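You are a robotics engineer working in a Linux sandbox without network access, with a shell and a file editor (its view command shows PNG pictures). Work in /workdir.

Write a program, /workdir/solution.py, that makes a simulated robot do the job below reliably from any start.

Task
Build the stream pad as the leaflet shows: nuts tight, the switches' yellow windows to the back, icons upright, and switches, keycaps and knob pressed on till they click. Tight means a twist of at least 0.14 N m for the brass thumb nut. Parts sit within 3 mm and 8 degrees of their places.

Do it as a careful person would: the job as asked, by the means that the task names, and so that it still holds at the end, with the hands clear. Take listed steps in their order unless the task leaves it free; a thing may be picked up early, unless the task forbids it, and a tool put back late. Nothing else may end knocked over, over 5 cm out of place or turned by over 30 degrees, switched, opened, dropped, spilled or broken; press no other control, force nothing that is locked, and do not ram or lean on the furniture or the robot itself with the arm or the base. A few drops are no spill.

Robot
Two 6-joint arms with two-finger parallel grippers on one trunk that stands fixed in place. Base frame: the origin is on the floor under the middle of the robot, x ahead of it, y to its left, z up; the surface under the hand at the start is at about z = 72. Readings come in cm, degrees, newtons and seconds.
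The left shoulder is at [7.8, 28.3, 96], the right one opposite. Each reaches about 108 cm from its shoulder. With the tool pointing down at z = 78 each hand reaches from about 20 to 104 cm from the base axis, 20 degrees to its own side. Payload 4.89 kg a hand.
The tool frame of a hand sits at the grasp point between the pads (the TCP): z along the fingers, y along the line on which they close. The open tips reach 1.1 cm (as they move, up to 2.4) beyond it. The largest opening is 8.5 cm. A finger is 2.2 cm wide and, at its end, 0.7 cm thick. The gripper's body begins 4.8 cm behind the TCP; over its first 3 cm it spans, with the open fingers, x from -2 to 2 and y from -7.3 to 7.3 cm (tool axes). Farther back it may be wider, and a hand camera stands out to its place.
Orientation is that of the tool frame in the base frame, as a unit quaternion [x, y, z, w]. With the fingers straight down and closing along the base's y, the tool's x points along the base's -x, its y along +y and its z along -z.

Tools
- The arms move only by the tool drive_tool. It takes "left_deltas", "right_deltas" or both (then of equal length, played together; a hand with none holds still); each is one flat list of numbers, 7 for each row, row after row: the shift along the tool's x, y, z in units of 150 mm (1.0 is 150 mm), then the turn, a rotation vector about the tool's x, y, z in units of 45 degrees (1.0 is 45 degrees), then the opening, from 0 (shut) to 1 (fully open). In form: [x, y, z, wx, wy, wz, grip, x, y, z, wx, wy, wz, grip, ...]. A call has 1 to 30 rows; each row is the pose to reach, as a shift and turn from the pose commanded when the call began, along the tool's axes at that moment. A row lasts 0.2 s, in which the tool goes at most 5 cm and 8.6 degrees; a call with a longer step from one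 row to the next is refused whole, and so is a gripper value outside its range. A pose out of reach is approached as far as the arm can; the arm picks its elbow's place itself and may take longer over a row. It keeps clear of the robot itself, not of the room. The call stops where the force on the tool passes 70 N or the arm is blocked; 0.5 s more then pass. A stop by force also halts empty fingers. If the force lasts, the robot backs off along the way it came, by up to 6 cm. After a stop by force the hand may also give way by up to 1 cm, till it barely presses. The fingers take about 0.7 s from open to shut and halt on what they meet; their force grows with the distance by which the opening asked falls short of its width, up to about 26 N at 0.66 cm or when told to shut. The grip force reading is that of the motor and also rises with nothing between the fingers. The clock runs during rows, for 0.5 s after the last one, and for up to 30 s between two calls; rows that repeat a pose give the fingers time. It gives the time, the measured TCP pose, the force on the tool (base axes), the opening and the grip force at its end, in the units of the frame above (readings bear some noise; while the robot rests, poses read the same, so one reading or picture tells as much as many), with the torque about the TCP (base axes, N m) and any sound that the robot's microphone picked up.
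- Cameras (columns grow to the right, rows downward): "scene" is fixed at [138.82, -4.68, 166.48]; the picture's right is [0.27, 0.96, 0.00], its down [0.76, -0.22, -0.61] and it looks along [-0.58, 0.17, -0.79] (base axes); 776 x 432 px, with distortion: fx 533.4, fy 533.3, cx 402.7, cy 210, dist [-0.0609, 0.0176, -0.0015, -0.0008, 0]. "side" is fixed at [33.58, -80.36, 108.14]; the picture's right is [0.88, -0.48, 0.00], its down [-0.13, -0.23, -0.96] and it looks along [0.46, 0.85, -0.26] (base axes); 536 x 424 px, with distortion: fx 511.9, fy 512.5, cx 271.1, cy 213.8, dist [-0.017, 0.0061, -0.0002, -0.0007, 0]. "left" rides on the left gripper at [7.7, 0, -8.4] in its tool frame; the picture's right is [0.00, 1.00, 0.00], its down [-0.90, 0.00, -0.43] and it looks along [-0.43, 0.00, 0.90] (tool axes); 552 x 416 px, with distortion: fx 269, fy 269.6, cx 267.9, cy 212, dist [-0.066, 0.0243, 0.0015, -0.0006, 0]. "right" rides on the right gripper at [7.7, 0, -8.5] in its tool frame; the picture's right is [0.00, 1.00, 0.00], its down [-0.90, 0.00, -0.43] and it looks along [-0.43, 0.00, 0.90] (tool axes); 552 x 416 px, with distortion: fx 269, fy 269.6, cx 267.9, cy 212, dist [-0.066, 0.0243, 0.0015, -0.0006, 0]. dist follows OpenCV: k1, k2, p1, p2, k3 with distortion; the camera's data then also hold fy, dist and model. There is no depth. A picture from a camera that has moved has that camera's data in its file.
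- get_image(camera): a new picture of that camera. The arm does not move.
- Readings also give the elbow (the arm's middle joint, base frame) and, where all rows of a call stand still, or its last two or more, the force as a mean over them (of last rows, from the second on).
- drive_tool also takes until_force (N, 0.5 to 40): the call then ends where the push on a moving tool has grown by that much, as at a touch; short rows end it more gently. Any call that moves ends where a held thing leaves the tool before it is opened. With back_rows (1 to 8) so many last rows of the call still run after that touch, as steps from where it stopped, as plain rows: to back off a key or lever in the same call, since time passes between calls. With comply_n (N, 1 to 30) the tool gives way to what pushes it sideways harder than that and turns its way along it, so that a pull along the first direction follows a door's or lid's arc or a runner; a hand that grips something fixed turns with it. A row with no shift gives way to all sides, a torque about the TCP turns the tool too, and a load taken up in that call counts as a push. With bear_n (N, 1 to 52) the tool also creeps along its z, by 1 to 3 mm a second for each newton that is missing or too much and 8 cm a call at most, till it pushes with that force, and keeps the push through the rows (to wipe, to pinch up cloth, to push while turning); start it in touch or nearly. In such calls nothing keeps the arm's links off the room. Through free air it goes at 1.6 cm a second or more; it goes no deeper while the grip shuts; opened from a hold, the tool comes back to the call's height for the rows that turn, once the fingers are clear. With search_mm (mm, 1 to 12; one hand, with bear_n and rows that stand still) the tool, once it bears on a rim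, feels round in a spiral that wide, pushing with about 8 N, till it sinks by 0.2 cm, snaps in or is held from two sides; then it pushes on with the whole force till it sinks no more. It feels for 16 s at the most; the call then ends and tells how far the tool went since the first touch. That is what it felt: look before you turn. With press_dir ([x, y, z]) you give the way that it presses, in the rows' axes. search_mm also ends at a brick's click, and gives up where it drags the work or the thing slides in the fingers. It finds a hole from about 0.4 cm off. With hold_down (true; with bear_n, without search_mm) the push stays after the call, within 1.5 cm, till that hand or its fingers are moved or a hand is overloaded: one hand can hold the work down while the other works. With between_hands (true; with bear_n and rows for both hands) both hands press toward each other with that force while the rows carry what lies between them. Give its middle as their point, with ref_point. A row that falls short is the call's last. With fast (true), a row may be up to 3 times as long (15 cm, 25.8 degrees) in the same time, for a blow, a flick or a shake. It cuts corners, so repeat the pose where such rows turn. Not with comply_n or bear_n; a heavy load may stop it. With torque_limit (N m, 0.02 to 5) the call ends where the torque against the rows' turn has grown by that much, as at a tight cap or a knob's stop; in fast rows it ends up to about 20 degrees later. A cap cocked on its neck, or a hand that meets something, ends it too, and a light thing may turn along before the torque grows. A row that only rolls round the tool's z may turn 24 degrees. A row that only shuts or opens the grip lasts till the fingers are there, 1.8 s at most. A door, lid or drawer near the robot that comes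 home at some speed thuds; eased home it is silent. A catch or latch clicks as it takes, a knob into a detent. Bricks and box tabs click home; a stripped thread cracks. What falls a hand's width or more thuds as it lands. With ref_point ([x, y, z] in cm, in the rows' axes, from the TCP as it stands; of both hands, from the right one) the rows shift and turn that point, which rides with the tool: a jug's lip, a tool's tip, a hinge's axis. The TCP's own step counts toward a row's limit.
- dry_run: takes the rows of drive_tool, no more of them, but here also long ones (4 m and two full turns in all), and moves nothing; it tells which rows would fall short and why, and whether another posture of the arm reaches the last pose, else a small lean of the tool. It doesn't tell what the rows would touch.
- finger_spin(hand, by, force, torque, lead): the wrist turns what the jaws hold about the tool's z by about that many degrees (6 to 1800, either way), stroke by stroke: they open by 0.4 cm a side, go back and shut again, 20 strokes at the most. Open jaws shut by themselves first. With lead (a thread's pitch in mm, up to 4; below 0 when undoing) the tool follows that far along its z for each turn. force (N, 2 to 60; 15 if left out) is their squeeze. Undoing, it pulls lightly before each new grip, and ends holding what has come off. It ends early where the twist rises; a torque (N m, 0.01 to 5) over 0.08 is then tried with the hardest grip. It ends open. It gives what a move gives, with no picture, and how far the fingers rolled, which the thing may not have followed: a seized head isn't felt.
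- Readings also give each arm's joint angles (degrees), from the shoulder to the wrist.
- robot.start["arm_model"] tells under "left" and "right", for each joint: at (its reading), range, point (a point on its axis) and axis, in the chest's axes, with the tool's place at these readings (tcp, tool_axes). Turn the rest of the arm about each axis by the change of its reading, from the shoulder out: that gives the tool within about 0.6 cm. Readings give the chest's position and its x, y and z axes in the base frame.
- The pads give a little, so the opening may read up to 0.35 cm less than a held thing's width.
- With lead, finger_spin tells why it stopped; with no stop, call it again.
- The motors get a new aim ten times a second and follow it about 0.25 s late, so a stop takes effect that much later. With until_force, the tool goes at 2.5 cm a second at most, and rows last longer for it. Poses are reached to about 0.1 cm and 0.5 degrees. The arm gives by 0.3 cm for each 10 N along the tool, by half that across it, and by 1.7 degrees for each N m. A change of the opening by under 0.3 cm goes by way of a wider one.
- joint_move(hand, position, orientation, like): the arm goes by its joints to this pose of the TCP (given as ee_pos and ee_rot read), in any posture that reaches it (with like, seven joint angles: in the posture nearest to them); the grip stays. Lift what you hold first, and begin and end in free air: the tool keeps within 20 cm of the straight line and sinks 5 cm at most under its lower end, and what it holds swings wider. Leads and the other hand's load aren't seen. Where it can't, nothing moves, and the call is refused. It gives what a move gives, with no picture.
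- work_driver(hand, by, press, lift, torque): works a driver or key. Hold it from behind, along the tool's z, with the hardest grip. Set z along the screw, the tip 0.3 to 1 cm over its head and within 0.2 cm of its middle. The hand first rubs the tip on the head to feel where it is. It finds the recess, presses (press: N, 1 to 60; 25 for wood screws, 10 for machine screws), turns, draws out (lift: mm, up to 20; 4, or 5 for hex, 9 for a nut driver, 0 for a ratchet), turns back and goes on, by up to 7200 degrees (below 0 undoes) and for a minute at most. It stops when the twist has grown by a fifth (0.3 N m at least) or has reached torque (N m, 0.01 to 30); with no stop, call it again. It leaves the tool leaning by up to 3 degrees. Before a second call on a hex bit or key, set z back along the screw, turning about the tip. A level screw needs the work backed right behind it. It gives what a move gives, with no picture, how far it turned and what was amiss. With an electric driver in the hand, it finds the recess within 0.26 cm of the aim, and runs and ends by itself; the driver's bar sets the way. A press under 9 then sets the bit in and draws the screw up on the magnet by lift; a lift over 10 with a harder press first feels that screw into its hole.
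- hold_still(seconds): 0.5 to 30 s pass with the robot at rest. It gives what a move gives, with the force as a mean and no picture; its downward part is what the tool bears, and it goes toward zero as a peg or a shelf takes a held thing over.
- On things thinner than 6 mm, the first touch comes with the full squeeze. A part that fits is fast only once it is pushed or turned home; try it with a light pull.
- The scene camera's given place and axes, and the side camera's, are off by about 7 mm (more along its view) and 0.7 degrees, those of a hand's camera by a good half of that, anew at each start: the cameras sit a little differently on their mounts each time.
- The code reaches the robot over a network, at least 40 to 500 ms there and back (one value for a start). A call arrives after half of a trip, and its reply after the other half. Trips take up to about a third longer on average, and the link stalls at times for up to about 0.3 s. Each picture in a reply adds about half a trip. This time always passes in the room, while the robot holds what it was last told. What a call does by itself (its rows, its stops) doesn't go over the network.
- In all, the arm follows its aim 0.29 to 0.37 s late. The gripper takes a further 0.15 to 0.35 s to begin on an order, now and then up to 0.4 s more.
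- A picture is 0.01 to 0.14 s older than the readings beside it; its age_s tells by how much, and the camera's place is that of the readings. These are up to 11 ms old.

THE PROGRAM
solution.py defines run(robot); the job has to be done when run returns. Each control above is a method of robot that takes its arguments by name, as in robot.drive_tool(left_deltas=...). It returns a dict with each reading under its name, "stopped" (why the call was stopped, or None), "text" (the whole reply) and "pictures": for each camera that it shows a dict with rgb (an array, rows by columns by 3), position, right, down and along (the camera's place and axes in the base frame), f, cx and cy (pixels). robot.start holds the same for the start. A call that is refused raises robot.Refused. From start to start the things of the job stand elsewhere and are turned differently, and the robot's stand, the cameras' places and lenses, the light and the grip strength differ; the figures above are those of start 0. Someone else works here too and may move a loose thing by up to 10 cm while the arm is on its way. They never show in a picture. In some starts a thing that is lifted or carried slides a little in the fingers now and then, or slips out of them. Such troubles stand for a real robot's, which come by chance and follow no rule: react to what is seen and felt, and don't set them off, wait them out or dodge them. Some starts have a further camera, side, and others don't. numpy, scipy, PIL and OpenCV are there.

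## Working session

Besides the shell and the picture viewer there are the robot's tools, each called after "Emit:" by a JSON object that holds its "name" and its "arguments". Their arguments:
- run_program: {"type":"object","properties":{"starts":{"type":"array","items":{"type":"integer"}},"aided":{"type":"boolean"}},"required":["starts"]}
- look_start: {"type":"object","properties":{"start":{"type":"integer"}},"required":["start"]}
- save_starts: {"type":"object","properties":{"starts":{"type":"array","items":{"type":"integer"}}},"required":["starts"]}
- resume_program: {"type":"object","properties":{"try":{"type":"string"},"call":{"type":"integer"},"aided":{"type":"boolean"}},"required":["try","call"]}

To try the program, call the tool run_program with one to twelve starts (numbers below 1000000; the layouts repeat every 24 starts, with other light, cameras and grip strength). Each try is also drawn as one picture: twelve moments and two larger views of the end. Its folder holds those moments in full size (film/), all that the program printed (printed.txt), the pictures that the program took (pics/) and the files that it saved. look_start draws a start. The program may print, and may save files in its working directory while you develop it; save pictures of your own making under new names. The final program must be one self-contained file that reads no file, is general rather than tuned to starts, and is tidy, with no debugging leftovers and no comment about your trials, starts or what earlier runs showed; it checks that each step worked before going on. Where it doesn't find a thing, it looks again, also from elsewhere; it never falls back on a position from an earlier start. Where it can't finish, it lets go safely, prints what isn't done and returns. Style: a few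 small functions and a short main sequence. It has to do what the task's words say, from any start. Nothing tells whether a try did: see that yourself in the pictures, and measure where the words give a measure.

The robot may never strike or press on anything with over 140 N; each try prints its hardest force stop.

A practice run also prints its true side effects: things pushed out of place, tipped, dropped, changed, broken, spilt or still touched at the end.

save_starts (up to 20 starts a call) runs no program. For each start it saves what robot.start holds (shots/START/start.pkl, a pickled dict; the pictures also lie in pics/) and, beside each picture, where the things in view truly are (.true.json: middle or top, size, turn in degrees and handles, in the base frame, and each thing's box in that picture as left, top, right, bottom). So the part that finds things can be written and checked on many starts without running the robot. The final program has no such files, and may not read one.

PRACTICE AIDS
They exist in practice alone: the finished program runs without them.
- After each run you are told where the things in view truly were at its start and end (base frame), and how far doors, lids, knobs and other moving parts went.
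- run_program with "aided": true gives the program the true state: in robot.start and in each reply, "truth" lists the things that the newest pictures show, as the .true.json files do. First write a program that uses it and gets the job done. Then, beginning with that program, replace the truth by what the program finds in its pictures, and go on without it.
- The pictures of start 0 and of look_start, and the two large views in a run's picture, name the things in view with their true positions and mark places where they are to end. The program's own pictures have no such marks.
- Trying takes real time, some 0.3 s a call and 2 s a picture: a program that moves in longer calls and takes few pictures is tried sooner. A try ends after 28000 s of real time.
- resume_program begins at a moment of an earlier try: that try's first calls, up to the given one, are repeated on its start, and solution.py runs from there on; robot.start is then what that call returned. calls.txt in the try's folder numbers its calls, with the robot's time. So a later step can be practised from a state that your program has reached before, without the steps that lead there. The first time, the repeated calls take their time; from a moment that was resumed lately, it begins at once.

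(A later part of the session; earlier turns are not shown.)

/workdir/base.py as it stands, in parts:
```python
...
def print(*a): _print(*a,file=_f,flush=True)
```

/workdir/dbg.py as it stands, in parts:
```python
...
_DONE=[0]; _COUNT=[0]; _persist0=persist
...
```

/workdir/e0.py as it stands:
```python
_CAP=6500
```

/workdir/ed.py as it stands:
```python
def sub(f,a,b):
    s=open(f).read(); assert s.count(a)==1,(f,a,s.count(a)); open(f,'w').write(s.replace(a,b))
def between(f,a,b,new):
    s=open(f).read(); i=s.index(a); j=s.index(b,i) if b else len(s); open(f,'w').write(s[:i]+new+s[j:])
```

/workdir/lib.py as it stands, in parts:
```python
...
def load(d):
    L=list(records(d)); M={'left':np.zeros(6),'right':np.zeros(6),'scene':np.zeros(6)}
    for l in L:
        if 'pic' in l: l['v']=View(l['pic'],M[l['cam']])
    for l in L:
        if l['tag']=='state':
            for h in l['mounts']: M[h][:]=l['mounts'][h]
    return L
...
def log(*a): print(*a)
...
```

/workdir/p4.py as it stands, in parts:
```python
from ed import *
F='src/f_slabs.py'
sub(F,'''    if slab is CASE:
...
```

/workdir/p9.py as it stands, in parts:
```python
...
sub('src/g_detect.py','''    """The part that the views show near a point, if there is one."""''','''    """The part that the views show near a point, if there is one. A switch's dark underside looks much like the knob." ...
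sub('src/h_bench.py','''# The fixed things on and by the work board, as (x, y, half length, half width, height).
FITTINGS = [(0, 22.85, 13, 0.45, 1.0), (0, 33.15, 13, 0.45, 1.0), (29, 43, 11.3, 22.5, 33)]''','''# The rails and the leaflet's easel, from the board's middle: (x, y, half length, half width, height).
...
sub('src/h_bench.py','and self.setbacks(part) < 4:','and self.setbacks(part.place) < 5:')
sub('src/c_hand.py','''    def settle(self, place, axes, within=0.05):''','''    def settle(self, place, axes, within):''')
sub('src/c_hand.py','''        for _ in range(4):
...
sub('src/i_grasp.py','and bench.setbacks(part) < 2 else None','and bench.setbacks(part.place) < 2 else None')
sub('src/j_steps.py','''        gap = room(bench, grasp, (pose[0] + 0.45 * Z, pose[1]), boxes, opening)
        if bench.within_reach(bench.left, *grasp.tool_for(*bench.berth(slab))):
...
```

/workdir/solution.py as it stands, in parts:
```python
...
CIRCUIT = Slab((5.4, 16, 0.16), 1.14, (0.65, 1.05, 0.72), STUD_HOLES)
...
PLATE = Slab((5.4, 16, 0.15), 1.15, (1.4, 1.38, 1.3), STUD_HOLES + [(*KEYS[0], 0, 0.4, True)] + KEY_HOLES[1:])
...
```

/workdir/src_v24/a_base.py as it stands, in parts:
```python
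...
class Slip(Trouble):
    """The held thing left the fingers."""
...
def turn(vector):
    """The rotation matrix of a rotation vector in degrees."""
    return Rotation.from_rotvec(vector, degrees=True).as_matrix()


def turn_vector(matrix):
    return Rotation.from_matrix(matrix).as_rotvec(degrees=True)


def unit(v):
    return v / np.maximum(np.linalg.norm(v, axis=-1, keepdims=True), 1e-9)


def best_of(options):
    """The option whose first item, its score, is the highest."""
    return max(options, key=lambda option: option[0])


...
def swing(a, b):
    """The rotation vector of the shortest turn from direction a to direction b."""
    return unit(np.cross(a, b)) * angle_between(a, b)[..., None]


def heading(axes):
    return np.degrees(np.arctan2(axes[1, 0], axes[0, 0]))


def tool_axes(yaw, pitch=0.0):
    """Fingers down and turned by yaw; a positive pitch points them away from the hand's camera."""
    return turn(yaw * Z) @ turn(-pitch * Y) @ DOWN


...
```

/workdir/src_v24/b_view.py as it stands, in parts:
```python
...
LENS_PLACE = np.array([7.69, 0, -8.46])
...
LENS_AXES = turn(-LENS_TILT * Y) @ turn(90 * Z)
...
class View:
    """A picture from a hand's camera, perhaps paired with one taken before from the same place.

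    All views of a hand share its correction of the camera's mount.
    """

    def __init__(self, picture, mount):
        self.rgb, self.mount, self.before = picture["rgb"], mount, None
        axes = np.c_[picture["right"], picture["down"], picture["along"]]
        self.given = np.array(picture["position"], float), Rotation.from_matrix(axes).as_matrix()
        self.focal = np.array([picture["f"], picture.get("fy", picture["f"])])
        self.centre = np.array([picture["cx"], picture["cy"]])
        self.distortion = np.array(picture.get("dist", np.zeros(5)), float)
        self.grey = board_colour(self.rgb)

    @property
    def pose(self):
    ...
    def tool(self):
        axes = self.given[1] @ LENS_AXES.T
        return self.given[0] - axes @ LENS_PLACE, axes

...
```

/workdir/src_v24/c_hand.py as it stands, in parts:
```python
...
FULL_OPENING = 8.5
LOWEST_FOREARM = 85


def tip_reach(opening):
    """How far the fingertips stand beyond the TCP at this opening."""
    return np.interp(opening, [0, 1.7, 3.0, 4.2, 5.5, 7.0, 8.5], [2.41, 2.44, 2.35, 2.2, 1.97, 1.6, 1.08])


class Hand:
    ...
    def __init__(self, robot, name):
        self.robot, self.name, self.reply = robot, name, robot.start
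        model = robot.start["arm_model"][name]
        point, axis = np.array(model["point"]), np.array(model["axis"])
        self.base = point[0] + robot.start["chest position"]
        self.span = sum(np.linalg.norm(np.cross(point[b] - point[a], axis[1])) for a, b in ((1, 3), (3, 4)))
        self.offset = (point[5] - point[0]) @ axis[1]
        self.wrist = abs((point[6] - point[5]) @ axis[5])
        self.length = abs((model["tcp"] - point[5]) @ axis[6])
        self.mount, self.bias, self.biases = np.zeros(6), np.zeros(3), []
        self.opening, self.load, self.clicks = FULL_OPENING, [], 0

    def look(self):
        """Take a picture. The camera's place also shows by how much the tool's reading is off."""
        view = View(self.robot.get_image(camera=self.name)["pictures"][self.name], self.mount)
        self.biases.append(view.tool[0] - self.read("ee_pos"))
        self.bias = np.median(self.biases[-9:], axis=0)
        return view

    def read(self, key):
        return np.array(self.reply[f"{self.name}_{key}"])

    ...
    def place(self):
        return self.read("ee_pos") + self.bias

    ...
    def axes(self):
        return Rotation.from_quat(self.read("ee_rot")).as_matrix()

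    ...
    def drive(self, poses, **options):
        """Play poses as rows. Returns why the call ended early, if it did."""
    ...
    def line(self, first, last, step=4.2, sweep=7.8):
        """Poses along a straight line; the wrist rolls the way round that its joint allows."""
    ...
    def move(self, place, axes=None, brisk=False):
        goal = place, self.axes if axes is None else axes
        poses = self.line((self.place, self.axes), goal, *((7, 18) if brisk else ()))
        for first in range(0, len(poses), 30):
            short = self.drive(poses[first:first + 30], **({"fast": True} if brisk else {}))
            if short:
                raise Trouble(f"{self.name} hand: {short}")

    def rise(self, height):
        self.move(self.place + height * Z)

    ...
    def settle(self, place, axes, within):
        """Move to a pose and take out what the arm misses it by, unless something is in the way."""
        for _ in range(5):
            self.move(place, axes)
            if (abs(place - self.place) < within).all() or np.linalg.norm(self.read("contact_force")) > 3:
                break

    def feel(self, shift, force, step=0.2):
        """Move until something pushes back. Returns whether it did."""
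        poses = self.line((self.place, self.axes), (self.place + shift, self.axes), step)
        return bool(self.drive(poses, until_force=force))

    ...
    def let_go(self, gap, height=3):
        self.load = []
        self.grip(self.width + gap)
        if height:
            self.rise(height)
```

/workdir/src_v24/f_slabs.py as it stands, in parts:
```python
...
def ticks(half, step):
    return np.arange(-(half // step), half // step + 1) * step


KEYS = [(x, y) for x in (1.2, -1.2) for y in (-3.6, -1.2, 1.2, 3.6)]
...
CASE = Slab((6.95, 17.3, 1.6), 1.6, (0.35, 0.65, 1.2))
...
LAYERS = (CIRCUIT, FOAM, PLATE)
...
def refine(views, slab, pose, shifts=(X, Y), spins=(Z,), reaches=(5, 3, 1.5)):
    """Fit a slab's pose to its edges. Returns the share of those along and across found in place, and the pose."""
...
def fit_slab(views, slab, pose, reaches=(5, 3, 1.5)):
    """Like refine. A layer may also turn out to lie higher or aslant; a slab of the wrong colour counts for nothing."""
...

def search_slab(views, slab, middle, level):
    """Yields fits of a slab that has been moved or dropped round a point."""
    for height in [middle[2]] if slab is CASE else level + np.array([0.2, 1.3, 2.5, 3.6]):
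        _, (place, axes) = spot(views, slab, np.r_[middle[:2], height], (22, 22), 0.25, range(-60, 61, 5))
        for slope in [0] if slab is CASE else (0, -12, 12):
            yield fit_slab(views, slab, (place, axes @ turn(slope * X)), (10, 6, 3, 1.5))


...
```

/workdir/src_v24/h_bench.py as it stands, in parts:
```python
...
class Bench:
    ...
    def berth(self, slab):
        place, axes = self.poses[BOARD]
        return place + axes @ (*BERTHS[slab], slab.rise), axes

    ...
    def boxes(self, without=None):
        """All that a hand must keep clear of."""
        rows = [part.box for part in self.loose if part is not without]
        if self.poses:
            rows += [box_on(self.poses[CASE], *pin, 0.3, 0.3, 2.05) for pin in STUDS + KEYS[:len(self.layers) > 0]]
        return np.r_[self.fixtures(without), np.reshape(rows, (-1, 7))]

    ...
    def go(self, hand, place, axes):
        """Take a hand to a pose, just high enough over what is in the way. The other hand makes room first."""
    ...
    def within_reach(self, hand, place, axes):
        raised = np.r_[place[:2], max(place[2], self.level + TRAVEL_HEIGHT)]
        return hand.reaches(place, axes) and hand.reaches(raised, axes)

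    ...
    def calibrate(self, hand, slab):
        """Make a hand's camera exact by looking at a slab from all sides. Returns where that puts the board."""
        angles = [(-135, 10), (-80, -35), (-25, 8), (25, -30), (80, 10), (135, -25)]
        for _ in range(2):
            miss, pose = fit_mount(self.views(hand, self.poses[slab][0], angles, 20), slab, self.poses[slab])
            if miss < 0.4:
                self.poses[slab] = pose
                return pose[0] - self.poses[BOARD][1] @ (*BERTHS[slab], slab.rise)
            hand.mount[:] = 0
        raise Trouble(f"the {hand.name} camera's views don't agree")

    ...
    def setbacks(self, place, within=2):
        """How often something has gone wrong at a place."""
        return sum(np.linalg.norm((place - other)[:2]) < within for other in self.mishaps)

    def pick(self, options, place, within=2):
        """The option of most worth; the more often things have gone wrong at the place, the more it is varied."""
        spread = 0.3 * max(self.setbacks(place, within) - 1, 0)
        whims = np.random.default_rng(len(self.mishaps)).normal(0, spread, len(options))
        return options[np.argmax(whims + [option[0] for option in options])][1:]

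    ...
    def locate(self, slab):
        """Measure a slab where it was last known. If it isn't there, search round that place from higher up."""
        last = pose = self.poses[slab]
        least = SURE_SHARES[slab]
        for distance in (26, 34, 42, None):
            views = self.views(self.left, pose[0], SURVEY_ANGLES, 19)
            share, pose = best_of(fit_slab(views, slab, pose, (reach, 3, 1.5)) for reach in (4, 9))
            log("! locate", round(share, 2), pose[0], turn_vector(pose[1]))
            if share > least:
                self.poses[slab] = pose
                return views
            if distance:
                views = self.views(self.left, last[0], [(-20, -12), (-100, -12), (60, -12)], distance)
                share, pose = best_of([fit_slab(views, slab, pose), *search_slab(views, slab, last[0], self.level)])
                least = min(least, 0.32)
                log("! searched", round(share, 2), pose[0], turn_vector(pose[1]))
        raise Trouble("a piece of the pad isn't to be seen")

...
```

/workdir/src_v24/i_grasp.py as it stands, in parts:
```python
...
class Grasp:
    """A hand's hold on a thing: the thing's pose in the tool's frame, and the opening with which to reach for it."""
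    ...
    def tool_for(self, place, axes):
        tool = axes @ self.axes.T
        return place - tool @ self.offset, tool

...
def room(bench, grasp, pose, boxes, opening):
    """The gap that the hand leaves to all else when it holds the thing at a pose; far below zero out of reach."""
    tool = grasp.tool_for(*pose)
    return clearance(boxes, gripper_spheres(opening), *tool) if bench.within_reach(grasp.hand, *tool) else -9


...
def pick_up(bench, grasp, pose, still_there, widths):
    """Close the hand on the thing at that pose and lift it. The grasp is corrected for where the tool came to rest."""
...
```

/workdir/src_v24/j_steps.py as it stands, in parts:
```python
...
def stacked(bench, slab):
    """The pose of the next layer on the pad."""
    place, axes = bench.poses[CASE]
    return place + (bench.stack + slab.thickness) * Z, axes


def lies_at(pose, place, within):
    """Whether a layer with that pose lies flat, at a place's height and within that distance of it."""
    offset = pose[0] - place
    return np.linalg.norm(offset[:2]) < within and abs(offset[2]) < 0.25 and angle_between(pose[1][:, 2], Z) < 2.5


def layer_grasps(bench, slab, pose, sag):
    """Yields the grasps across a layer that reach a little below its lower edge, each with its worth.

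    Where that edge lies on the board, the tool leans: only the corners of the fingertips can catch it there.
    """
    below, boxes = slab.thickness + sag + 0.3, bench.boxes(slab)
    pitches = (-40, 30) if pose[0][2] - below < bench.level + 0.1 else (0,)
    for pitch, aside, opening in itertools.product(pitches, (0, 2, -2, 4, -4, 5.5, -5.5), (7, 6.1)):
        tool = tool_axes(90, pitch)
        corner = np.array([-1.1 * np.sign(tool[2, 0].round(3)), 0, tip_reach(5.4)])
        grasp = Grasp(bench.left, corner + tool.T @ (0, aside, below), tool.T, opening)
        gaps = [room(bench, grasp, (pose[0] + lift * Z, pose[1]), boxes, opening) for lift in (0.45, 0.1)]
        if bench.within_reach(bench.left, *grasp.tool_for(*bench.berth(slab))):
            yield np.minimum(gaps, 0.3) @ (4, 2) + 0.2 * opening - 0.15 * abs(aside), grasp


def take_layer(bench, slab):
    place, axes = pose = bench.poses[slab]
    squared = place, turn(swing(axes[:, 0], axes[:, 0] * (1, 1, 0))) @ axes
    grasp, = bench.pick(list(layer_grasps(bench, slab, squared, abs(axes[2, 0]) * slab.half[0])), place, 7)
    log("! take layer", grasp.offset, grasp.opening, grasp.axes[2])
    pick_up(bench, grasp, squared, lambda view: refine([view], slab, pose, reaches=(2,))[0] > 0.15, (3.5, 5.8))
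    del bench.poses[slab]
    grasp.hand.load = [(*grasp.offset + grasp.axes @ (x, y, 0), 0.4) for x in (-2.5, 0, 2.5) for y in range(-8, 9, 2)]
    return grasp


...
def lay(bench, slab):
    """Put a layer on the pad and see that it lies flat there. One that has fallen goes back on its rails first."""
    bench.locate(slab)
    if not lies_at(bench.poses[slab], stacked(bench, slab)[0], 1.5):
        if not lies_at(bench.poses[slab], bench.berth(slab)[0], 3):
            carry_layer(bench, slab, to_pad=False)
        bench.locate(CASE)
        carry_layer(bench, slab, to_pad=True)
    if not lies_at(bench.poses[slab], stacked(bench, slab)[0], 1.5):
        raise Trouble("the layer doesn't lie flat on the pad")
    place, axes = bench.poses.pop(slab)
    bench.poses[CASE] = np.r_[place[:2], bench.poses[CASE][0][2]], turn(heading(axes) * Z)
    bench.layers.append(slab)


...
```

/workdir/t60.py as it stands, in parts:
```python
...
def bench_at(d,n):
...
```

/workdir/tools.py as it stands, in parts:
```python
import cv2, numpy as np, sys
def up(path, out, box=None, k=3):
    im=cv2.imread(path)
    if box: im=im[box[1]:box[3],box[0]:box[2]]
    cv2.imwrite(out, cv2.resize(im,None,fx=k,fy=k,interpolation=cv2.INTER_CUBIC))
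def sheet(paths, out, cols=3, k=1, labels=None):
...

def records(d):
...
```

```bash
cd /workdir && cat > t71.py <<'P'
from lib import *
import glob
for d in sorted(glob.glob('runs/03[012]*')):
    out=[]
    L=[]
    for l in records(d):
        if l['tag']=='check': break
        if l['tag']=='pic': L.append(l)
    if not L: continue
    for cam in ('left','right'):
        P=[l for l in L if l['cam']==cam]
        P=P[-6:] if cam=='left' else P[-9:-3]
        V=[View(l['pic'],np.zeros(6)) for l in P]
        m=np.array([v.tool[0]-l['r'][cam+'_ee_pos'] for v,l in zip(V,P)]); a=np.array([v.given[1][:,2] for v in V]); c=a-a.mean(0)
        s=np.sum(m*c)/np.sum(c**2)
        out+=[f'{cam} s {s:.3f} den {np.sum(c**2):.2f} z {np.median(m[:,2]):.3f} -> {np.median((m-s*a)[:,2]):.3f}']
    print(d[-8:],*out)
P
OMP_NUM_THREADS=1 python3 t71.py
```

```text
_start14 left s -0.051 den 0.81 z -0.060 -> -0.107 right s 0.018 den 1.06 z 0.052 -> 0.067
_start50 left s 0.019 den 0.84 z -0.069 -> -0.051 right s 0.014 den 1.05 z 0.042 -> 0.054
_start51 left s -0.036 den 0.81 z -0.058 -> -0.090 right s -0.015 den 1.13 z 0.035 -> 0.023
_start52 left s -0.004 den 0.81 z -0.061 -> -0.065 right s -0.040 den 1.05 z 0.026 -> -0.010
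_start53 left s 0.015 den 0.84 z -0.041 -> -0.028 right s -0.038 den 1.05 z 0.045 -> 0.009
_start54 left s -0.032 den 0.84 z -0.068 -> -0.098 right s 0.044 den 1.06 z 0.032 -> 0.072
_start55 left s -0.001 den 0.85 z -0.053 -> -0.055 right s -0.004 den 1.06 z 0.032 -> 0.029
_start56 left s 0.013 den 0.82 z -0.061 -> -0.049 right s 0.042 den 1.04 z 0.014 -> 0.056
_start57 left s 0.025 den 0.84 z -0.051 -> -0.028 right s 0.002 den 1.06 z 0.049 -> 0.051
_start58 left s -0.027 den 0.81 z -0.087 -> -0.111 right s -0.016 den 1.05 z 0.048 -> 0.032
_start59 left s -0.030 den 0.81 z -0.063 -> -0.091 right s 0.000 den 1.05 z 0.059 -> 0.060
_start60 left s -0.028 den 0.84 z -0.055 -> -0.080 right s 0.013 den 1.06 z 0.061 -> 0.071
_start62 left s 0.018 den 0.96 z -0.075 -> -0.058 right s 0.017 den 1.07 z 0.050 -> 0.065
_start63 left s 0.052 den 0.95 z -0.060 -> -0.013 right s -0.003 den 0.94 z 0.060 -> 0.057
_start65 left s 0.009 den 0.97 z -0.053 -> -0.044 right s -0.003 den 1.06 z 0.044 -> 0.041
_start66 left s 0.014 den 0.96 z -0.080 -> -0.067 right s 0.019 den 1.06 z 0.062 -> 0.079
_start68 left s -0.010 den 0.97 z -0.050 -> -0.058 right s -0.010 den 1.06 z 0.028 -> 0.018
_start69 left s -0.002 den 0.95 z -0.034 -> -0.036 right s 0.032 den 1.05 z 0.030 -> 0.057
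_start71 left s -0.013 den 0.96 z -0.059 -> -0.070 right s 0.012 den 1.06 z 0.036 -> 0.047
_start77 left s 0.030 den 0.96 z -0.050 -> -0.020 right s -0.011 den 1.06 z 0.022 -> 0.011
_start78 left s -0.013 den 0.97 z -0.068 -> -0.080 right s 0.007 den 1.07 z 0.069 -> 0.076
_start80 left s 0.032 den 0.96 z -0.034 -> -0.005 right s 0.036 den 1.06 z 0.030 -> 0.062
_start82 left s -0.025 den 0.96 z -0.064 -> -0.086 right s 0.062 den 1.06 z 0.049 -> 0.105
_start84 left s 0.045 den 0.95 z -0.074 -> -0.035 right s 0.001 den 1.05 z 0.050 -> 0.052
start100 left s -0.008 den 0.94 z -0.059 -> -0.066 right s -0.041 den 1.06 z 0.054 -> 0.017
start101 left s -0.002 den 0.96 z -0.050 -> -0.052 right s 0.025 den 1.05 z 0.043 -> 0.067
start102 left s -0.004 den 0.97 z -0.032 -> -0.035 right s 0.015 den 1.05 z 0.007 -> 0.022
start103 left s 0.075 den 0.97 z -0.063 -> 0.007 right s -0.047 den 1.06 z 0.049 -> 0.004
start104 left s -0.042 den 0.96 z -0.044 -> -0.079 right s -0.024 den 1.05 z 0.028 -> 0.006
start105 left s 0.004 den 0.96 z -0.061 -> -0.058 right s 0.003 den 1.05 z 0.044 -> 0.046
start106 left s 0.247 den 0.96 z -0.248 -> -0.023 right s -0.000 den 1.05 z 0.021 -> 0.021
start107 left s 0.008 den 0.96 z -0.059 -> -0.051 right s 0.014 den 1.05 z 0.036 -> 0.049
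_start96 left s -0.014 den 0.96 z -0.054 -> -0.066 right s -0.027 den 1.05 z 0.046 -> 0.022
_start97 left s 0.015 den 0.96 z -0.077 -> -0.063 right s 0.054 den 1.06 z 0.051 -> 0.100
_start98 left s 0.002 den 0.96 z -0.069 -> -0.067 right s 0.042 den 1.06 z 0.037 -> 0.072
_start99 left s 0.014 den 0.94 z -0.030 -> -0.018 right s -0.032 den 0.94 z 0.051 -> 0.022
```

```bash
cd /workdir && python3 - <<'P'
from ed import *
f='src/b_view.py'
sub(f,'''    All views of a hand share its correction of the camera's mount.
    """

    def __init__(self, picture, mount):
        self.rgb, self.mount, self.before = picture["rgb"], mount, None
''','''    All views of a hand share its correction of the camera's mount and the lens's given place on the tool.
    """

    def __init__(self, picture, mount, lens):
        self.rgb, self.mount, self.lens, self.before = picture["rgb"], mount, lens, None
''')
sub(f,'''self.given[0] - axes @ LENS_PLACE, axes''','''self.given[0] - axes @ self.lens, axes''')
f='src/c_hand.py'
sub(f,'''LOWEST_FOREARM = 85
''','''LOWEST_FOREARM = 85
# How much higher than it reads each tool is.
HEIGHT_BIASES = {"left": -0.058, "right": 0.043}
''')
sub(f,'''        self.mount, self.bias, self.biases = np.zeros(6), np.zeros(3), []
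''','''        self.mount, self.lens, self.bias, self.biases = np.zeros(6), LENS_PLACE.copy(), np.zeros(3), []
''')
sub(f,'''["pictures"][self.name], self.mount)''','''["pictures"][self.name], self.mount, self.lens)''')
sub(f,'''    def read(self, key):''','''    def place_lens(self):
        """Allow for a camera that rides farther along its view than usual, which makes the tool seem lower."""
        shift = (HEIGHT_BIASES[self.name] - self.bias[2]) / LENS_AXES[2, 2]
        if abs(shift) > 0.05:
            self.lens += shift * LENS_AXES[:, 2]
            self.biases.clear()

    def read(self, key):''')
f='src/h_bench.py'
sub(f,'''            if miss < 0.4:
                self.poses[slab] = pose
''','''            if miss < 0.4:
                hand.place_lens()
                self.poses[slab] = pose
''')
f='src/j_steps.py'
between(f,'def layer_grasps(','    del bench.poses[slab]\n','''def layer_grasps(bench, slab):
    """Yields the grasps across a layer that reach a little below its lower edge: worth, grasp and the layer's pose in it.

    The squeeze levels a layer that lies a little aslant; the tool rolls with one that lies more so.
    Where the lower edge lies on the board, the tool leans: only the corners of the fingertips can catch it there.
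    """
    (place, axes), boxes = bench.poses[slab], bench.boxes(slab)
    slant = swing(axes[:, 0], axes[:, 0] * (1, 1, 0))
    levelled = turn(unit(slant) * min(np.linalg.norm(slant), 12)) @ axes
    below = slab.thickness + abs(axes[:, 0] @ levelled[:, 2]) * slab.half[0] + 0.3
    pitches = (-40, 30) if place[2] - abs(levelled[2, 0]) * slab.half[0] - below < bench.level + 0.1 else (0,)
    for pitch, aside, opening in itertools.product(pitches, (0, 2, -2, 4, -4, 5.5, -5.5), (7, 6.1)):
        tool = tool_axes(90, pitch)
        corner = np.array([-1.1 * np.sign(tool[2, 0].round(3)), 0, tip_reach(5.4)])
        grasp = Grasp(bench.left, corner + tool.T @ (0, aside, below), tool.T, opening)
        gaps = [room(bench, grasp, (place + lift * Z, levelled), boxes, opening) for lift in (0.45, 0.1)]
        if bench.within_reach(bench.left, *grasp.tool_for(*bench.berth(slab))):
            yield np.minimum(gaps, 0.3) @ (4, 2) + 0.2 * opening - 0.15 * abs(aside), grasp, (place, levelled)


def drag_clear(bench, slab):
    """Drag a layer that leans on the pad or lies close beside it out onto the board, by the fingertips' corners."""
    hand, (place, axes), (middle, pad_axes) = bench.left, bench.poses[slab], bench.poses[CASE]
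    side = np.sign((place - middle) @ pad_axes[:, 0])
    away, hold = side * pad_axes[:, 0], place - side * KEYS[0][0] * axes[:, 0]
    tool = tool_axes(heading(axes), -30 * side)
    corner = tool @ (-1.1 * np.sign(tool[2, 0]), 0, tip_reach(1.7))
    hand.opening = 1.7
    bench.go(hand, hold - corner + 2.5 * Z, tool)
    hand.settle(hold - corner + 1.2 * Z, tool, 0.1)
    hand.feel(-2 * Z, 2, 0.12)
    end = hand.place + np.clip(8.8 - (place - middle) @ away, 1.5, 8) * away
    hand.drive(hand.line((hand.place, tool), (end, tool), 0.28), bear_n=5, press_dir=(-tool[2]).tolist())
    log("! dragged", end - hand.place)
    hand.rise(3)
    bench.poses[slab] = np.r_[(place + hand.place + corner - hold)[:2], bench.level + slab.thickness], turn(heading(axes) * Z)


def take_layer(bench, slab):
    seen = bench.poses[slab]
    grasp, pose = bench.pick(list(layer_grasps(bench, slab)), seen[0], 7)
    log("! take layer", grasp.offset, grasp.opening, grasp.axes[2])
    pick_up(bench, grasp, pose, lambda view: refine([view], slab, seen, reaches=(2,))[0] > 0.15, (3.5, 5.8))
''')
sub(f,'''        if not lies_at(bench.poses[slab], bench.berth(slab)[0], 3):
''','''        if is_hemmed_in(bench, slab):
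            drag_clear(bench, slab)
            bench.locate(slab)
        if not lies_at(bench.poses[slab], bench.berth(slab)[0], 3):
''')
sub(f,'''def drag_clear(bench, slab):''','''def is_hemmed_in(bench, slab):
    """Whether a layer lies so against the pad that the fingers have no room for it, or keep missing it."""
    (place, _), (middle, pad_axes) = bench.poses[slab], bench.poses[CASE]
    across, along, _ = abs((place - middle) @ pad_axes)
    log("! hemmed?", across, along, best_of(layer_grasps(bench, slab))[0], bench.setbacks(place, 7))
    return 1.5 < across < 8.3 and along < 14 and best_of(layer_grasps(bench, slab))[0] < 0.6 * bench.setbacks(place, 7) - 1


def drag_clear(bench, slab):''')
sub('lib.py',"View(l['pic'],M[l['cam']])","View(l['pic'],M[l['cam']],LENS_PLACE)")
P
sed -n '/^def layer_grasps/,/^def lower_layer/p' src/j_steps.py | tail -12; cat ed.py; cat t60.py | head -30
```

```text
def take_layer(bench, slab):
    seen = bench.poses[slab]
    grasp, pose = bench.pick(list(layer_grasps(bench, slab)), seen[0], 7)
    log("! take layer", grasp.offset, grasp.opening, grasp.axes[2])
    pick_up(bench, grasp, pose, lambda view: refine([view], slab, seen, reaches=(2,))[0] > 0.15, (3.5, 5.8))
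    del bench.poses[slab]
    grasp.hand.load = [(*grasp.offset + grasp.axes @ (x, y, 0), 0.4) for x in (-2.5, 0, 2.5) for y in range(-8, 9, 2)]
    return grasp


def lower_layer(bench, slab, grasp):
def sub(f,a,b):
    s=open(f).read(); assert s.count(a)==1,(f,a,s.count(a)); open(f,'w').write(s.replace(a,b))
def between(f,a,b,new):
    s=open(f).read(); i=s.index(a); j=s.index(b,i) if b else len(s); open(f,'w').write(s[:i]+new+s[j:])
from lib import *
class R: pass
def bench_at(d,n):
    r=R(); r.start=pickle.load(open('shots/0/start.pkl','rb'))
    L=list(records(d))
    pic=[l for l in L if 'pic' in l][0]
    r.start['chest position']=pic['r']['chest position']
    b=Bench(r); c=[l for l in L if l['tag']=='check' and l['n']==n][0]
    b.poses={globals()[n]:p for n,p in c['poses'].items()}; b.loose=[Part(*p) for p in c['loose']]; b.mishaps=c.get('mishaps',[]); b.layers=[globals()[n] for n in c['layers']]; b.fitted=c['fitted']
    for h in b.hands: h.__dict__.update(c['hands'][h.name])
    return b
if __name__=='__main__':
    b=bench_at('runs/030_start54',270)
    for p in b.loose: print(p.kind,p.place,round(p.score,2),round(p.tilt))
    pose=np.array([91.32,29.38,74.05]),turn(np.array([0.02,-1.28,-5.21])); b.poses[PLATE]=pose
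    for w,g in layer_grasps(b,PLATE,(pose[0],turn(-5.21*Z)),0.06): print(round(w,2),g.offset,g.opening,b.left.posture(*g.tool_for(*pose)))
```

```bash
cd /workdir && python3 - <<'P'
from ed import *
f='src/j_steps.py'
sub(f,'tool_axes(heading(axes), -30 * side)','tool_axes(heading(axes), 25 * side)')
P
cat > t72.py <<'P'
from t60 import *
for d,n,slab,poses in (('runs/032_start96',121,PLATE,[([80.57,1.18,74.17],[0.07,26.46,-0.15]),([82.6,1.18,73.02],[0,0,0]),([83.6,1.18,73.02],[0,0,0]),([84.4,1.18,73.02],[0,0,0]),([67.6,1.18,73.02],[0,0,0]),([72,1.18,74.17],[0,-26,0]),([78.2,1.18,75.8],[0,8,0]),([89.78,29.44,74],[0,0,0])]),('runs/032_start107',51,CIRCUIT,[([77.05,6.32,76.01],[-1.36,27.9,-4.99]),([81.5,6.3,73.9],[0,21,0]),([78,6.3,74.65],[0,0,0])])):
    b=bench_at(d,n)
    for p,r in poses:
        b.poses[slab]=np.array(p),turn(np.array(r,float))
        w,g,pose=best_of(layer_grasps(b,slab)); print(d[-3:],p,r,round(w,2),g.offset,g.opening,g.tool_for(*pose)[1][:,2])
    for side in (1,-1): print(b.within_reach(b.left,np.array([76+4*side,1,75.]),tool_axes(0,25*side)),b.within_reach(b.left,np.array([76+9*side,1,75.]),tool_axes(0,25*side)))
P
OMP_NUM_THREADS=1 python3 t72.py
cat > mkres.py <<'P'
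# mkres.py cap  dir:checkpoint:call:slab:x,y,z ...  -> tmp/res.py
import sys,pickle
from tools import records
R={}
for a in sys.argv[1:]:
    d,c,n,slab,p=a.split(':')
    ck=[l for l in records('runs/'+d) if l['tag']=='check' and l['n']==int(c)][0]
    import numpy as np
    p=np.array([float(x) for x in p.split(',')])
    ck['poses'][slab]=(p,np.eye(3)); ck['mishaps']=[p]; ck['n']=int(n)
    t=[float(l.split()[1]) for l in open('runs/'+d+'/calls.txt') if l.split()[0]==n][0]
    R[t]=pickle.dumps(ck)
print('_RESUMES=',R)
print('''
_run1=run
def run(robot):
    global _RESUME
    _RESUME=_RESUMES[min(_RESUMES,key=lambda t:abs(t-robot.start['t']))]
    _run1(robot)
_persist1=persist
def persist(bench,step,*a):
    if _COUNT[0]>_DONE[0]-1 and _COUNT[0]>0 and globals().get('_ONE'): return
    k=_COUNT[0]; active=k>=_DONE[0] and k>0
    _persist1(bench,step,*a)
    if active: globals()['_ONE']=1
''')
P
echo "_CAP=600" > e0.py; ./mk.sh && python3 mkres.py 032_start96:121:146:PLATE:76.33,1.13,74 032_start107:51:75:CIRCUIT:76.1,6.5,74 >> solution.py && python3 -m py_compile solution.py; sed -n '146p' runs/032_start96/calls.txt;  sed -n '75p' runs/032_start107/calls.txt
```

```text
t96 [80.57, 1.18, 74.17] [0.07, 26.46, -0.15] -0.1 [-0.45  0.    1.21] 7 [-0.19 -0.64 -0.74]
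t96 [82.6, 1.18, 73.02] [0, 0, 0] -4.01 [-0.81  0.    1.64] 6.1 [-0.   -0.64 -0.77]
t96 [83.6, 1.18, 73.02] [0, 0, 0] 0.39 [-0.81  0.    1.64] 6.1 [-0.   -0.64 -0.77]
t96 [84.4, 1.18, 73.02] [0, 0, 0] 2.49 [-0.81  0.    1.64] 7 [-0.   -0.64 -0.77]
t96 [67.6, 1.18, 73.02] [0, 0, 0] 2.92 [0.88 0.   1.6 ] 7 [ 0.    0.5  -0.87]
t96 [72, 1.18, 74.17] [0, -26, 0] -0.04 [0.59 0.   1.11] 7 [ 0.21  0.5  -0.84]
t96 [78.2, 1.18, 75.8] [0, 8, 0] 3.2 [0.   0.   1.16] 7 [-0.  0. -1.]
t96 [89.78, 29.44, 74] [0, 0, 0] 3.2 [0.   0.   1.54] 7 [ 0.  0. -1.]
True True
True True
107 [77.05, 6.32, 76.01] [-1.36, 27.9, -4.99] 3.2 [0.   0.   0.97] 7 [-0.28 -0.02 -0.96]
107 [81.5, 6.3, 73.9] [0, 21, 0] -0.83 [-0.44  0.    1.21] 7 [-0.12 -0.64 -0.76]
107 [78, 6.3, 74.65] [0, 0, 0] 3.08 [0.   0.   1.53] 7 [ 0.  0. -1.]
True True
True True
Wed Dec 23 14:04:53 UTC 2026
146 205.7 s drive_tool
75 120.4 s drive_tool
```

```bash
cd /workdir && python3 - <<'P'
from ed import *
sub('src/j_steps.py','< 0.6 * bench.setbacks(place, 7) - 1','< 0.6 + 0.5 * bench.setbacks(place, 7)')
P
./mk.sh && python3 mkres.py 032_start96:121:146:PLATE:76.33,1.13,74 032_start107:51:75:CIRCUIT:76.1,6.5,74 >> solution.py && python3 -m py_compile solution.py; tail -18 solution.py | cut -c1-150
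```

```text
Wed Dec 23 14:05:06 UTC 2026
    try: _persist0(bench,step,*a)
    except Failure as f: log('! Failure:',f); raise
    _DONE[0]=k+1
    if k==0: keep('state',mounts={h.name:h.mount.copy() for h in bench.hands})
_RESUMES= {205.7: b'\x80\x04\x95\xe7\x11\x00\x00\x00\x00\x00\x00}\x94(\x8c\x03tag\x94\x8c\x05check\x94\x8c\x01n\x94K\x92\x8c\x04done\x94K\x03\x8c\x05p

_run1=run
def run(robot):
    global _RESUME
    _RESUME=_RESUMES[min(_RESUMES,key=lambda t:abs(t-robot.start['t']))]
    _run1(robot)
_persist1=persist
def persist(bench,step,*a):
    if _COUNT[0]>_DONE[0]-1 and _COUNT[0]>0 and globals().get('_ONE'): return
    k=_COUNT[0]; active=k>=_DONE[0] and k>0
    _persist1(bench,step,*a)
    if active: globals()['_ONE']=1
```

Emit:
{"name": "resume_program", "arguments": {"try": "032_start96", "call": 146}}

```text
start 96: the program ran to its end; ended at 475 s after 183 calls; force stops 0; side effects: sp plate is still touched; picture: runs/033_start96/film.png
truly, at the start (base frame, cm): pad circuit board middle [71.7, 29.5, 74.8], turned -90.0 degrees; plate foam middle [80.7, 29.5, 74.1], turned -90.0 degrees; switch plate middle [89.7, 29.5, 74.0], turned -90.0 degrees; brass thumb nut middle [96.5, 13.2, 73.6], turned 162.0 degrees; brass thumb nut middle [89.1, 18.5, 73.6], turned 162.0 degrees; hot swap switch middle [88.7, -38.3, 72.8], turned 12.0 degrees; hot swap switch middle [94.2, -30.5, 73.7], turned -167.0 degrees; hot swap switch middle [80.5, -24.8, 73.7], turned 144.0 degrees; hot swap switch middle [93.0, -10.4, 73.7], turned 143.0 degrees; hot swap switch middle [63.6, -28.3, 72.8], turned 163.0 degrees; hot swap switch middle [94.4, 2.8, 73.7], turned 178.0 degrees; hot swap switch middle [98.9, -19.0, 72.8], turned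 -23.0 degrees; red icon keycap middle [71.1, -34.2, 73.4], turned 67.0 degrees; orange icon keycap middle [102.2, 10.9, 72.5], turned 179.0 degrees; yellow icon keycap middle [66.8, 6.3, 73.4], turned 79.0 degrees; green icon keycap middle [79.2, -17.9, 73.4], turned 143.0 degrees
truly, at the end (base frame, cm): pad circuit board middle [76.3, 1.4, 75.4], turned -90.0 degrees; plate foam middle [76.1, 1.4, 74.8], turned -90.0 degrees; switch plate middle [85.2, 1.2, 73.0], turned -91.0 degrees; brass thumb nut middle [96.5, 13.2, 73.6], turned 162.0 degrees; brass thumb nut middle [89.1, 18.5, 73.6], turned 162.0 degrees; hot swap switch middle [88.7, -38.3, 72.8], turned 12.0 degrees; hot swap switch middle [94.2, -30.5, 73.7], turned -167.0 degrees; hot swap switch middle [80.5, -24.8, 73.7], turned 144.0 degrees; hot swap switch middle [93.0, -10.4, 73.7], turned 143.0 degrees; hot swap switch middle [63.6, -28.3, 72.8], turned 163.0 degrees; hot swap switch middle [94.4, 2.8, 73.7], turned 178.0 degrees; hot swap switch middle [98.9, -19.0, 72.8], turned -23.0 degrees; red icon keycap middle [71.1, -34.2, 73.4], turned 67.0 degrees; orange icon keycap middle [102.2, 10.9, 72.5], turned 179.0 degrees; yellow icon keycap middle [66.8, 6.3, 73.4], turned 79.0 degrees; green icon keycap middle [79.2, -17.9, 73.4], turned 143.0 degrees
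TimeoutError: wall cap
```

```bash
cd /workdir; d=$(ls -d runs/033*); grep -a '!' $d/log.txt | cut -c1-200 | head -120
```

```text
! ===== plate
! checkpoint 146
! locate 0.0 [76.05  1.31 74.46] [-0.61 -1.1  -0.56]
! searched 0.84 [80.56  1.18 74.19] [ 0.01 26.54 -0.14]
! locate 0.79 [80.57  1.18 74.19] [ 0.02 26.54 -0.17]
! hemmed? 4.361518922364508 0.16165637287719933 0.026076195245730238 1
165 ! l t232  [79.51  1.21 79.94] F [-0.2 -0.2 -0.5] w 1.72 
167 ! l t237 {'until_force': 2} [79.37  1.17 77.16] F [ 1.1 -0.2  0.6] w 1.75 STOP
168 ! l t241 {'bear_n': 5, 'press_dir': [0.42261826174069944, -0.0, 0.90630778703665]} [83.81  1.18 75.56] F [-3.2  0.   3. ] w 1.72 
! dragged [-0.   -0.02  1.6 ]
169 ! l t242  [83.93  1.3  78.43] F [0.7 0.6 0.5] w 1.77 
170 ! l t244  [82.53  0.94 81.34] F [ 0.8 -0.6  0. ] w 8.54 
! locate 0.27 [84.84  1.14 73.  ] [ 0.    0.   -0.27]
! searched 0.25 [84.88  1.11 73.  ] [ 0.    0.   -1.54]
! locate 0.2 [84.88  1.11 73.  ] [ 0.    0.   -1.58]
! searched 0.28 [84.88  1.11 73.  ] [ 0.    0.   -1.42]
! locate 0.28 [84.84  1.13 73.  ] [ 0.    0.   -0.29]
! searched 0.3 [84.89  1.11 73.  ] [ 0.    0.   -1.38]
! locate 0.21 [84.89  1.11 73.  ] [ 0.    0.   -1.63]
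! TROUBLE a piece of the pad isn't to be seen [83.83  3.18 81.32] 
! locate 0.28 [84.84  1.11 73.  ] [ 0.    0.   -0.28]
! searched 0.9 [82.64  1.16 73.  ] [-0.11  1.25 -0.31]
! locate 0.85 [82.62  1.14 73.  ] [-0.11  1.25 -0.32]
! hemmed? 6.40231860137427 0.19658283996521528 -3.999204496777252 2
230 ! l t337  [81.28  1.08 78.4 ] F [-0.6  0.  -0.2] w 1.67 
233 ! l t342 {'until_force': 2} [81.37  1.28 75.56] F [ 0.1 -0.5  0.5] w 1.67 STOP
234 ! l t345 {'bear_n': 5, 'press_dir': [0.42261826174069944, -0.0, 0.90630778703665]} [83.67  1.33 75.69] F [-2.1 -0.8  5.1] w 1.67 
! dragged [ 0.1  -0.05 -0.13]
236 ! l t348  [84.86  0.49 84.36] F [-0.2  0.4 -0.7] w 8.5 
! locate 0.32 [84.68  1.17 73.  ] [ 0.    0.   -0.49]
! searched 0.98 [83.89  1.17 73.05] [ 0.    0.   -0.42]
! locate 0.84 [83.9   1.18 73.05] [ 0.    0.   -0.42]
! take layer [-0.81  0.    1.64] 6.1 [-0.   -0.64 -0.77]
254 ! l t373  [83.89  1.72 77.75] F [-0.6 -0.3  0. ] w 6.14 
257 ! l t376 {'until_force': 4} [83.82  1.54 75.92] F [-0.4  0.4  1. ] w 6.14 STOP
! TROUBLE the fingers met something on the way down [83.98  1.62 77.81] 
260 ! l t381  [83.56 -0.13 81.74] F [ 0.1 -0.1  0.4] w 8.52 
! locate 0.84 [83.89  1.18 73.05] [ 0.    0.   -0.47]
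! hemmed? 7.675139448093325 0.16154336570843503 1.8042303103790485 2
! take layer [ 2.25 -0.    4.21] 6.1 [-0.   -0.64 -0.77]
266 ! l t388  [83.92  5.71 77.93] F [ 0.2  0.  -0.2] w 6.14 
269 ! l t391 {'until_force': 4} [83.82  5.5  75.93] F [ 1.7 -0.5 -0.2] w 6.14 STOP
! TROUBLE the fingers met something on the way down [83.78  5.58 77.74] 
272 ! l t396  [83.76 -0.09 81.75] F [-0.2 -0.7  0. ] w 8.51 
! locate 0.93 [83.9   1.19 72.95] [-0.08  0.07 -0.47]
! hemmed? 7.684600600876391 0.15170743853739244 1.642283433419766 3
278 ! l t402  [82.63  1.24 78.16] F [-0.1  0.2 -0.2] w 1.72 
280 ! l t407 {'until_force': 2} [82.49  1.25 75.54] F [ 0.  -0.2  0.5] w 1.72 STOP
281 ! l t409 {'bear_n': 5, 'press_dir': [0.42261826174069944, -0.0, 0.90630778703665]} [83.85  1.26 75.66] F [-4.4  0.7  7.5] w 1.72 
! dragged [ 0.14 -0.01 -0.12]
283 ! l t412  [82.87  1.02 81.64] F [-0.2  0.3  0.7] w 8.5 
! locate 0.32 [85.3   1.14 73.  ] [ 0.    0.   -0.72]
! searched 0.97 [84.5   1.16 72.98] [ 0.04  0.06 -0.64]
! locate 0.91 [84.51  1.17 72.98] [ 0.04  0.06 -0.66]
! take layer [-2.34  0.    0.36] 7 [-0.   -0.64 -0.77]
301 ! l t437  [84.45 -0.3  77.96] F [0.2 0.4 0.6] w 6.99 
304 ! l t440 {'until_force': 4} [84.5  -0.47 75.61] F [0.7 0.2 1.3] w 6.99 STOP
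! TROUBLE the fingers met something on the way down [84.51 -0.42 77.81] 
307 ! l t446  [84.27 -0.12 81.75] F [-0.1 -0.1 -0.1] w 8.46 
! locate 0.91 [84.51  1.16 72.98] [ 0.04  0.06 -0.66]
! hemmed? 8.299048569876131 0.17869287264161515 2.759715352260548 4
! take layer [ 0.72 -0.    2.93] 7 [-0.   -0.64 -0.77]
313 ! l t452  [84.45  3.73 77.85] F [ 0.  -0.1  0.2] w 6.99 
317 ! l t456 {'until_force': 4} [84.56  3.7  75.52] F [ 0.9 -0.3 -0.1] w 6.95 STOP
319 ! l t458  [84.25  3.57 77.83] F [ 0.3 -0.7 -0.2] w 7.01 
! TROUBLE the fingers met something on the way down [84.32  3.55 77.79] 
320 ! l t462  [84.42 -0.13 81.59] F [ 0.3 -0.5 -0.1] w 8.5 
! locate 0.93 [84.51  1.16 72.98] [ 0.04  0.06 -0.66]
! hemmed? 8.29735761421983 0.18271507010408317 2.759715352260548 5
326 ! l t468  [83.1   1.17 78.26] F [-0.9  0.2  0.1] w 1.7 
328 ! l t472 {'until_force': 2} [83.24  1.13 75.55] F [-0.3 -0.2  0.3] w 1.7 STOP
329 ! l t474 {'bear_n': 5, 'press_dir': [0.42261826174069944, -0.0, 0.90630778703665]} [84.66  1.11 75.65] F [-4.3  0.1  6.8] w 1.7 
! dragged [ 0.08  0.02 -0.1 ]
! Traceback (most recent call last):
! wall 601 cpu 22
```

```bash
cd /workdir && python3 - <<'P'
from ed import *
f='src/j_steps.py'
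between(f,'def is_hemmed_in(','def drag_clear(','''def is_hemmed_in(bench, slab):
    """Whether a layer leans on the pad or lies so close beside it that a finger has no room there."""
    (place, axes), (middle, pad_axes) = bench.poses[slab], bench.poses[CASE]
    across, along, _ = abs((place - middle) @ pad_axes)
    lower_edge = place[2] - abs(axes[2, 0]) * slab.half[0] - bench.level
    log("! hemmed?", across, along, lower_edge, best_of(layer_grasps(bench, slab))[0])
    return across < 9.2 and along < 11 and lower_edge < 0.9 and abs(axes[:, 0] @ pad_axes[:, 1]) < 0.6


''')
sub(f,'"""Drag a layer that leans on the pad or lies close beside it out onto the board, by the fingertips\' corners."""','"""Drag a layer away from the pad with the fingertips\' corners, which catch in its holes if it has any."""')
sub(f,'''    end = hand.place + np.clip(8.8 - (place - middle) @ away, 1.5, 8) * away
    hand.drive(hand.line((hand.place, tool), (end, tool), 0.28), bear_n=5, press_dir=(-tool[2]).tolist())
    log("! dragged", end - hand.place)
    hand.rise(3)
    bench.poses[slab] = np.r_[(place + hand.place + corner - hold)[:2], bench.level + slab.thickness], turn(heading(axes) * Z)
''','''    shift = min(11 - (place - middle) @ away, 8) * away
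    hand.drive(hand.line((hand.place, tool), (hand.place + shift, tool), 0.28), bear_n=5, press_dir=(-tool[2]).tolist())
    hand.rise(3)
    bench.poses[slab] = np.r_[(place + shift - away)[:2], bench.level + slab.thickness], turn(heading(axes) * Z)
    bench.locate(slab)
''')
sub(f,'''        if is_hemmed_in(bench, slab):
            drag_clear(bench, slab)
            bench.locate(slab)
''','''        for _ in range(2):
            if is_hemmed_in(bench, slab):
                drag_clear(bench, slab)
''')
f='src/h_bench.py'
sub(f,'''            log("! locate", round(share, 2), pose[0], turn_vector(pose[1]))
''','''            if share <= least and slab is not CASE:
                share, pose = best_of([(share, pose), *fits_round(views, slab, pose)])
            log("! locate", round(share, 2), pose[0], turn_vector(pose[1]))
''')
f='src/f_slabs.py'
sub(f,'''def search_slab(''','''def fits_round(views, slab, pose):
    """Yields fits of a layer from poses close by, since one row of its holes may have been taken for the next."""
    for x, y in itertools.product(ticks(2.5, 0.6), (-2.4, 0, 2.4)):
        yield fit_slab(views, slab, (pose[0] + pose[1] @ (x, y, 0), pose[1]))


def search_slab(''')
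P
cat > t73.py <<'P'
from lib import *
L=list(records('runs/033_start96'))
ck=[l for l in L if l['tag']=='check'][0]; m=ck['hands']['left']['mount']
P=[l for l in L if l['tag']=='pic' and 170<=l['n']<=176]
V=[View(l['pic'],m,LENS_PLACE) for l in P][:3]
t=time.time(); print([l['n'] for l in P], best_of(fits_round(V,PLATE,(np.array([84.84,1.14,73.]),np.eye(3))))[0:2][0], time.time()-t)
for s,p in fits_round(V,PLATE,(np.array([84.84,1.14,73.]),np.eye(3))): print(round(s,2),p[0],end='; ')
P
OMP_NUM_THREADS=1 python3 t73.py
python3 - <<'P' > e34.py
import json
plan={96:(0,3.8,15),97:(0,-4.2,15),98:(0,0.8,30),99:(0,-1.0,30),100:(0,5.2,20),101:(1,4.0,10),102:(1,-3.5,25),103:(2,-4.2,15),104:(2,4.4,15),105:(2,0.8,30),106:(2,-2.5,25),107:(0,2.5,25)}
print('_CAP=760')
print('_PLAN=',{tuple(json.load(open(f'/workdir/runs/032_start{s}/pics/000_left.json'))['position']):v for s,v in plan.items()})
print('''
_lower0=lower_layer; _S={}
def lower_layer(bench,slab,grasp):
    hand=grasp.hand
    p=hand.robot.start['pictures']['left']['position']
    k,dx,roll=_PLAN[min(_PLAN,key=lambda q:np.linalg.norm(np.array(q)-p))]
    if slab is LAYERS[k] and not _S:
        _S['slab']=slab
        place,axes=stacked(bench,slab)
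        pose=place+axes@(dx,0.5,2.3+2.7*np.sin(np.radians(roll))*(abs(dx)<3)),axes@turn(np.sign(dx)*roll*Y)
        t=grasp.tool_for(*pose)
        bench.go(hand,t[0]+2*Z,t[1]); hand.move(t[0]); hand.let_go(3,0)
        log('! DROPPED',k,dx,roll)
        raise Slip('deliberate')
    return _lower0(bench,slab,grasp)
STEPS=STEPS[:4]
_lay0=lay
def lay(bench,slab):
    if _S and _S['slab'] is not slab: return
    _lay0(bench,slab)
STEPS=[(n,lay if f is _lay0 else f,*a) for n,f,*a in STEPS]
''')
P
./mk.sh e34.py
```

```text
[171, 173, 175] 0.9090557806228999 2.2222256660461426
0.46 [82.62 -1.25 73.  ]; 0.91 [82.63  1.15 73.  ]; 0.45 [82.64  3.55 73.  ]; 0.44 [82.61 -1.25 73.  ]; 0.9 [82.63  1.15 73.  ]; 0.44 [82.64  3.55 73.  ]; 0.21 [83.4  -1.26 73.  ]; 0.35 [83.41  1.14 73.  ]; 0.18 [83.43  3.54 73.  ]; 0.09 [84.07 -1.25 73.  ]; 0.2 [84.06  1.14 73.  ]; 0.08 [84.07  3.54 73.  ]; 0.17 [84.82 -1.26 73.  ]; 0.27 [84.84  1.14 73.  ]; 0.19 [84.85  3.55 73.  ]; 0.14 [85.79 -1.27 73.  ]; 0.21 [85.8   1.13 73.  ]; 0.07 [85.59  3.53 73.  ]; 0.14 [85.79 -1.27 73.  ]; 0.21 [85.8   1.13 73.  ]; 0.14 [85.81  3.53 73.  ]; 0.05 [86.48 -1.28 73.  ]; 0.07 [86.45  1.12 73.  ]; 0.05 [86.46  3.3  73.  ]; 0.07 [87.21 -1.23 73.  ]; 0.08 [87.23  1.11 73.  ]; 0.08 [87.25  3.28 73.  ]; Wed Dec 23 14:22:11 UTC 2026
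```

```bash
cd /workdir && python3 - <<'P'
from ed import *
f='src/h_bench.py'
sub(f,'''best_of([(share, pose), *fits_round(views, slab, pose)])''','''best_of([(share, pose), *(fit for fit in fits_round(views, slab, pose) if fit[0] > 0.6)])''')
P
./mk.sh e34.py
```

```text
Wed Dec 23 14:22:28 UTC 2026
```

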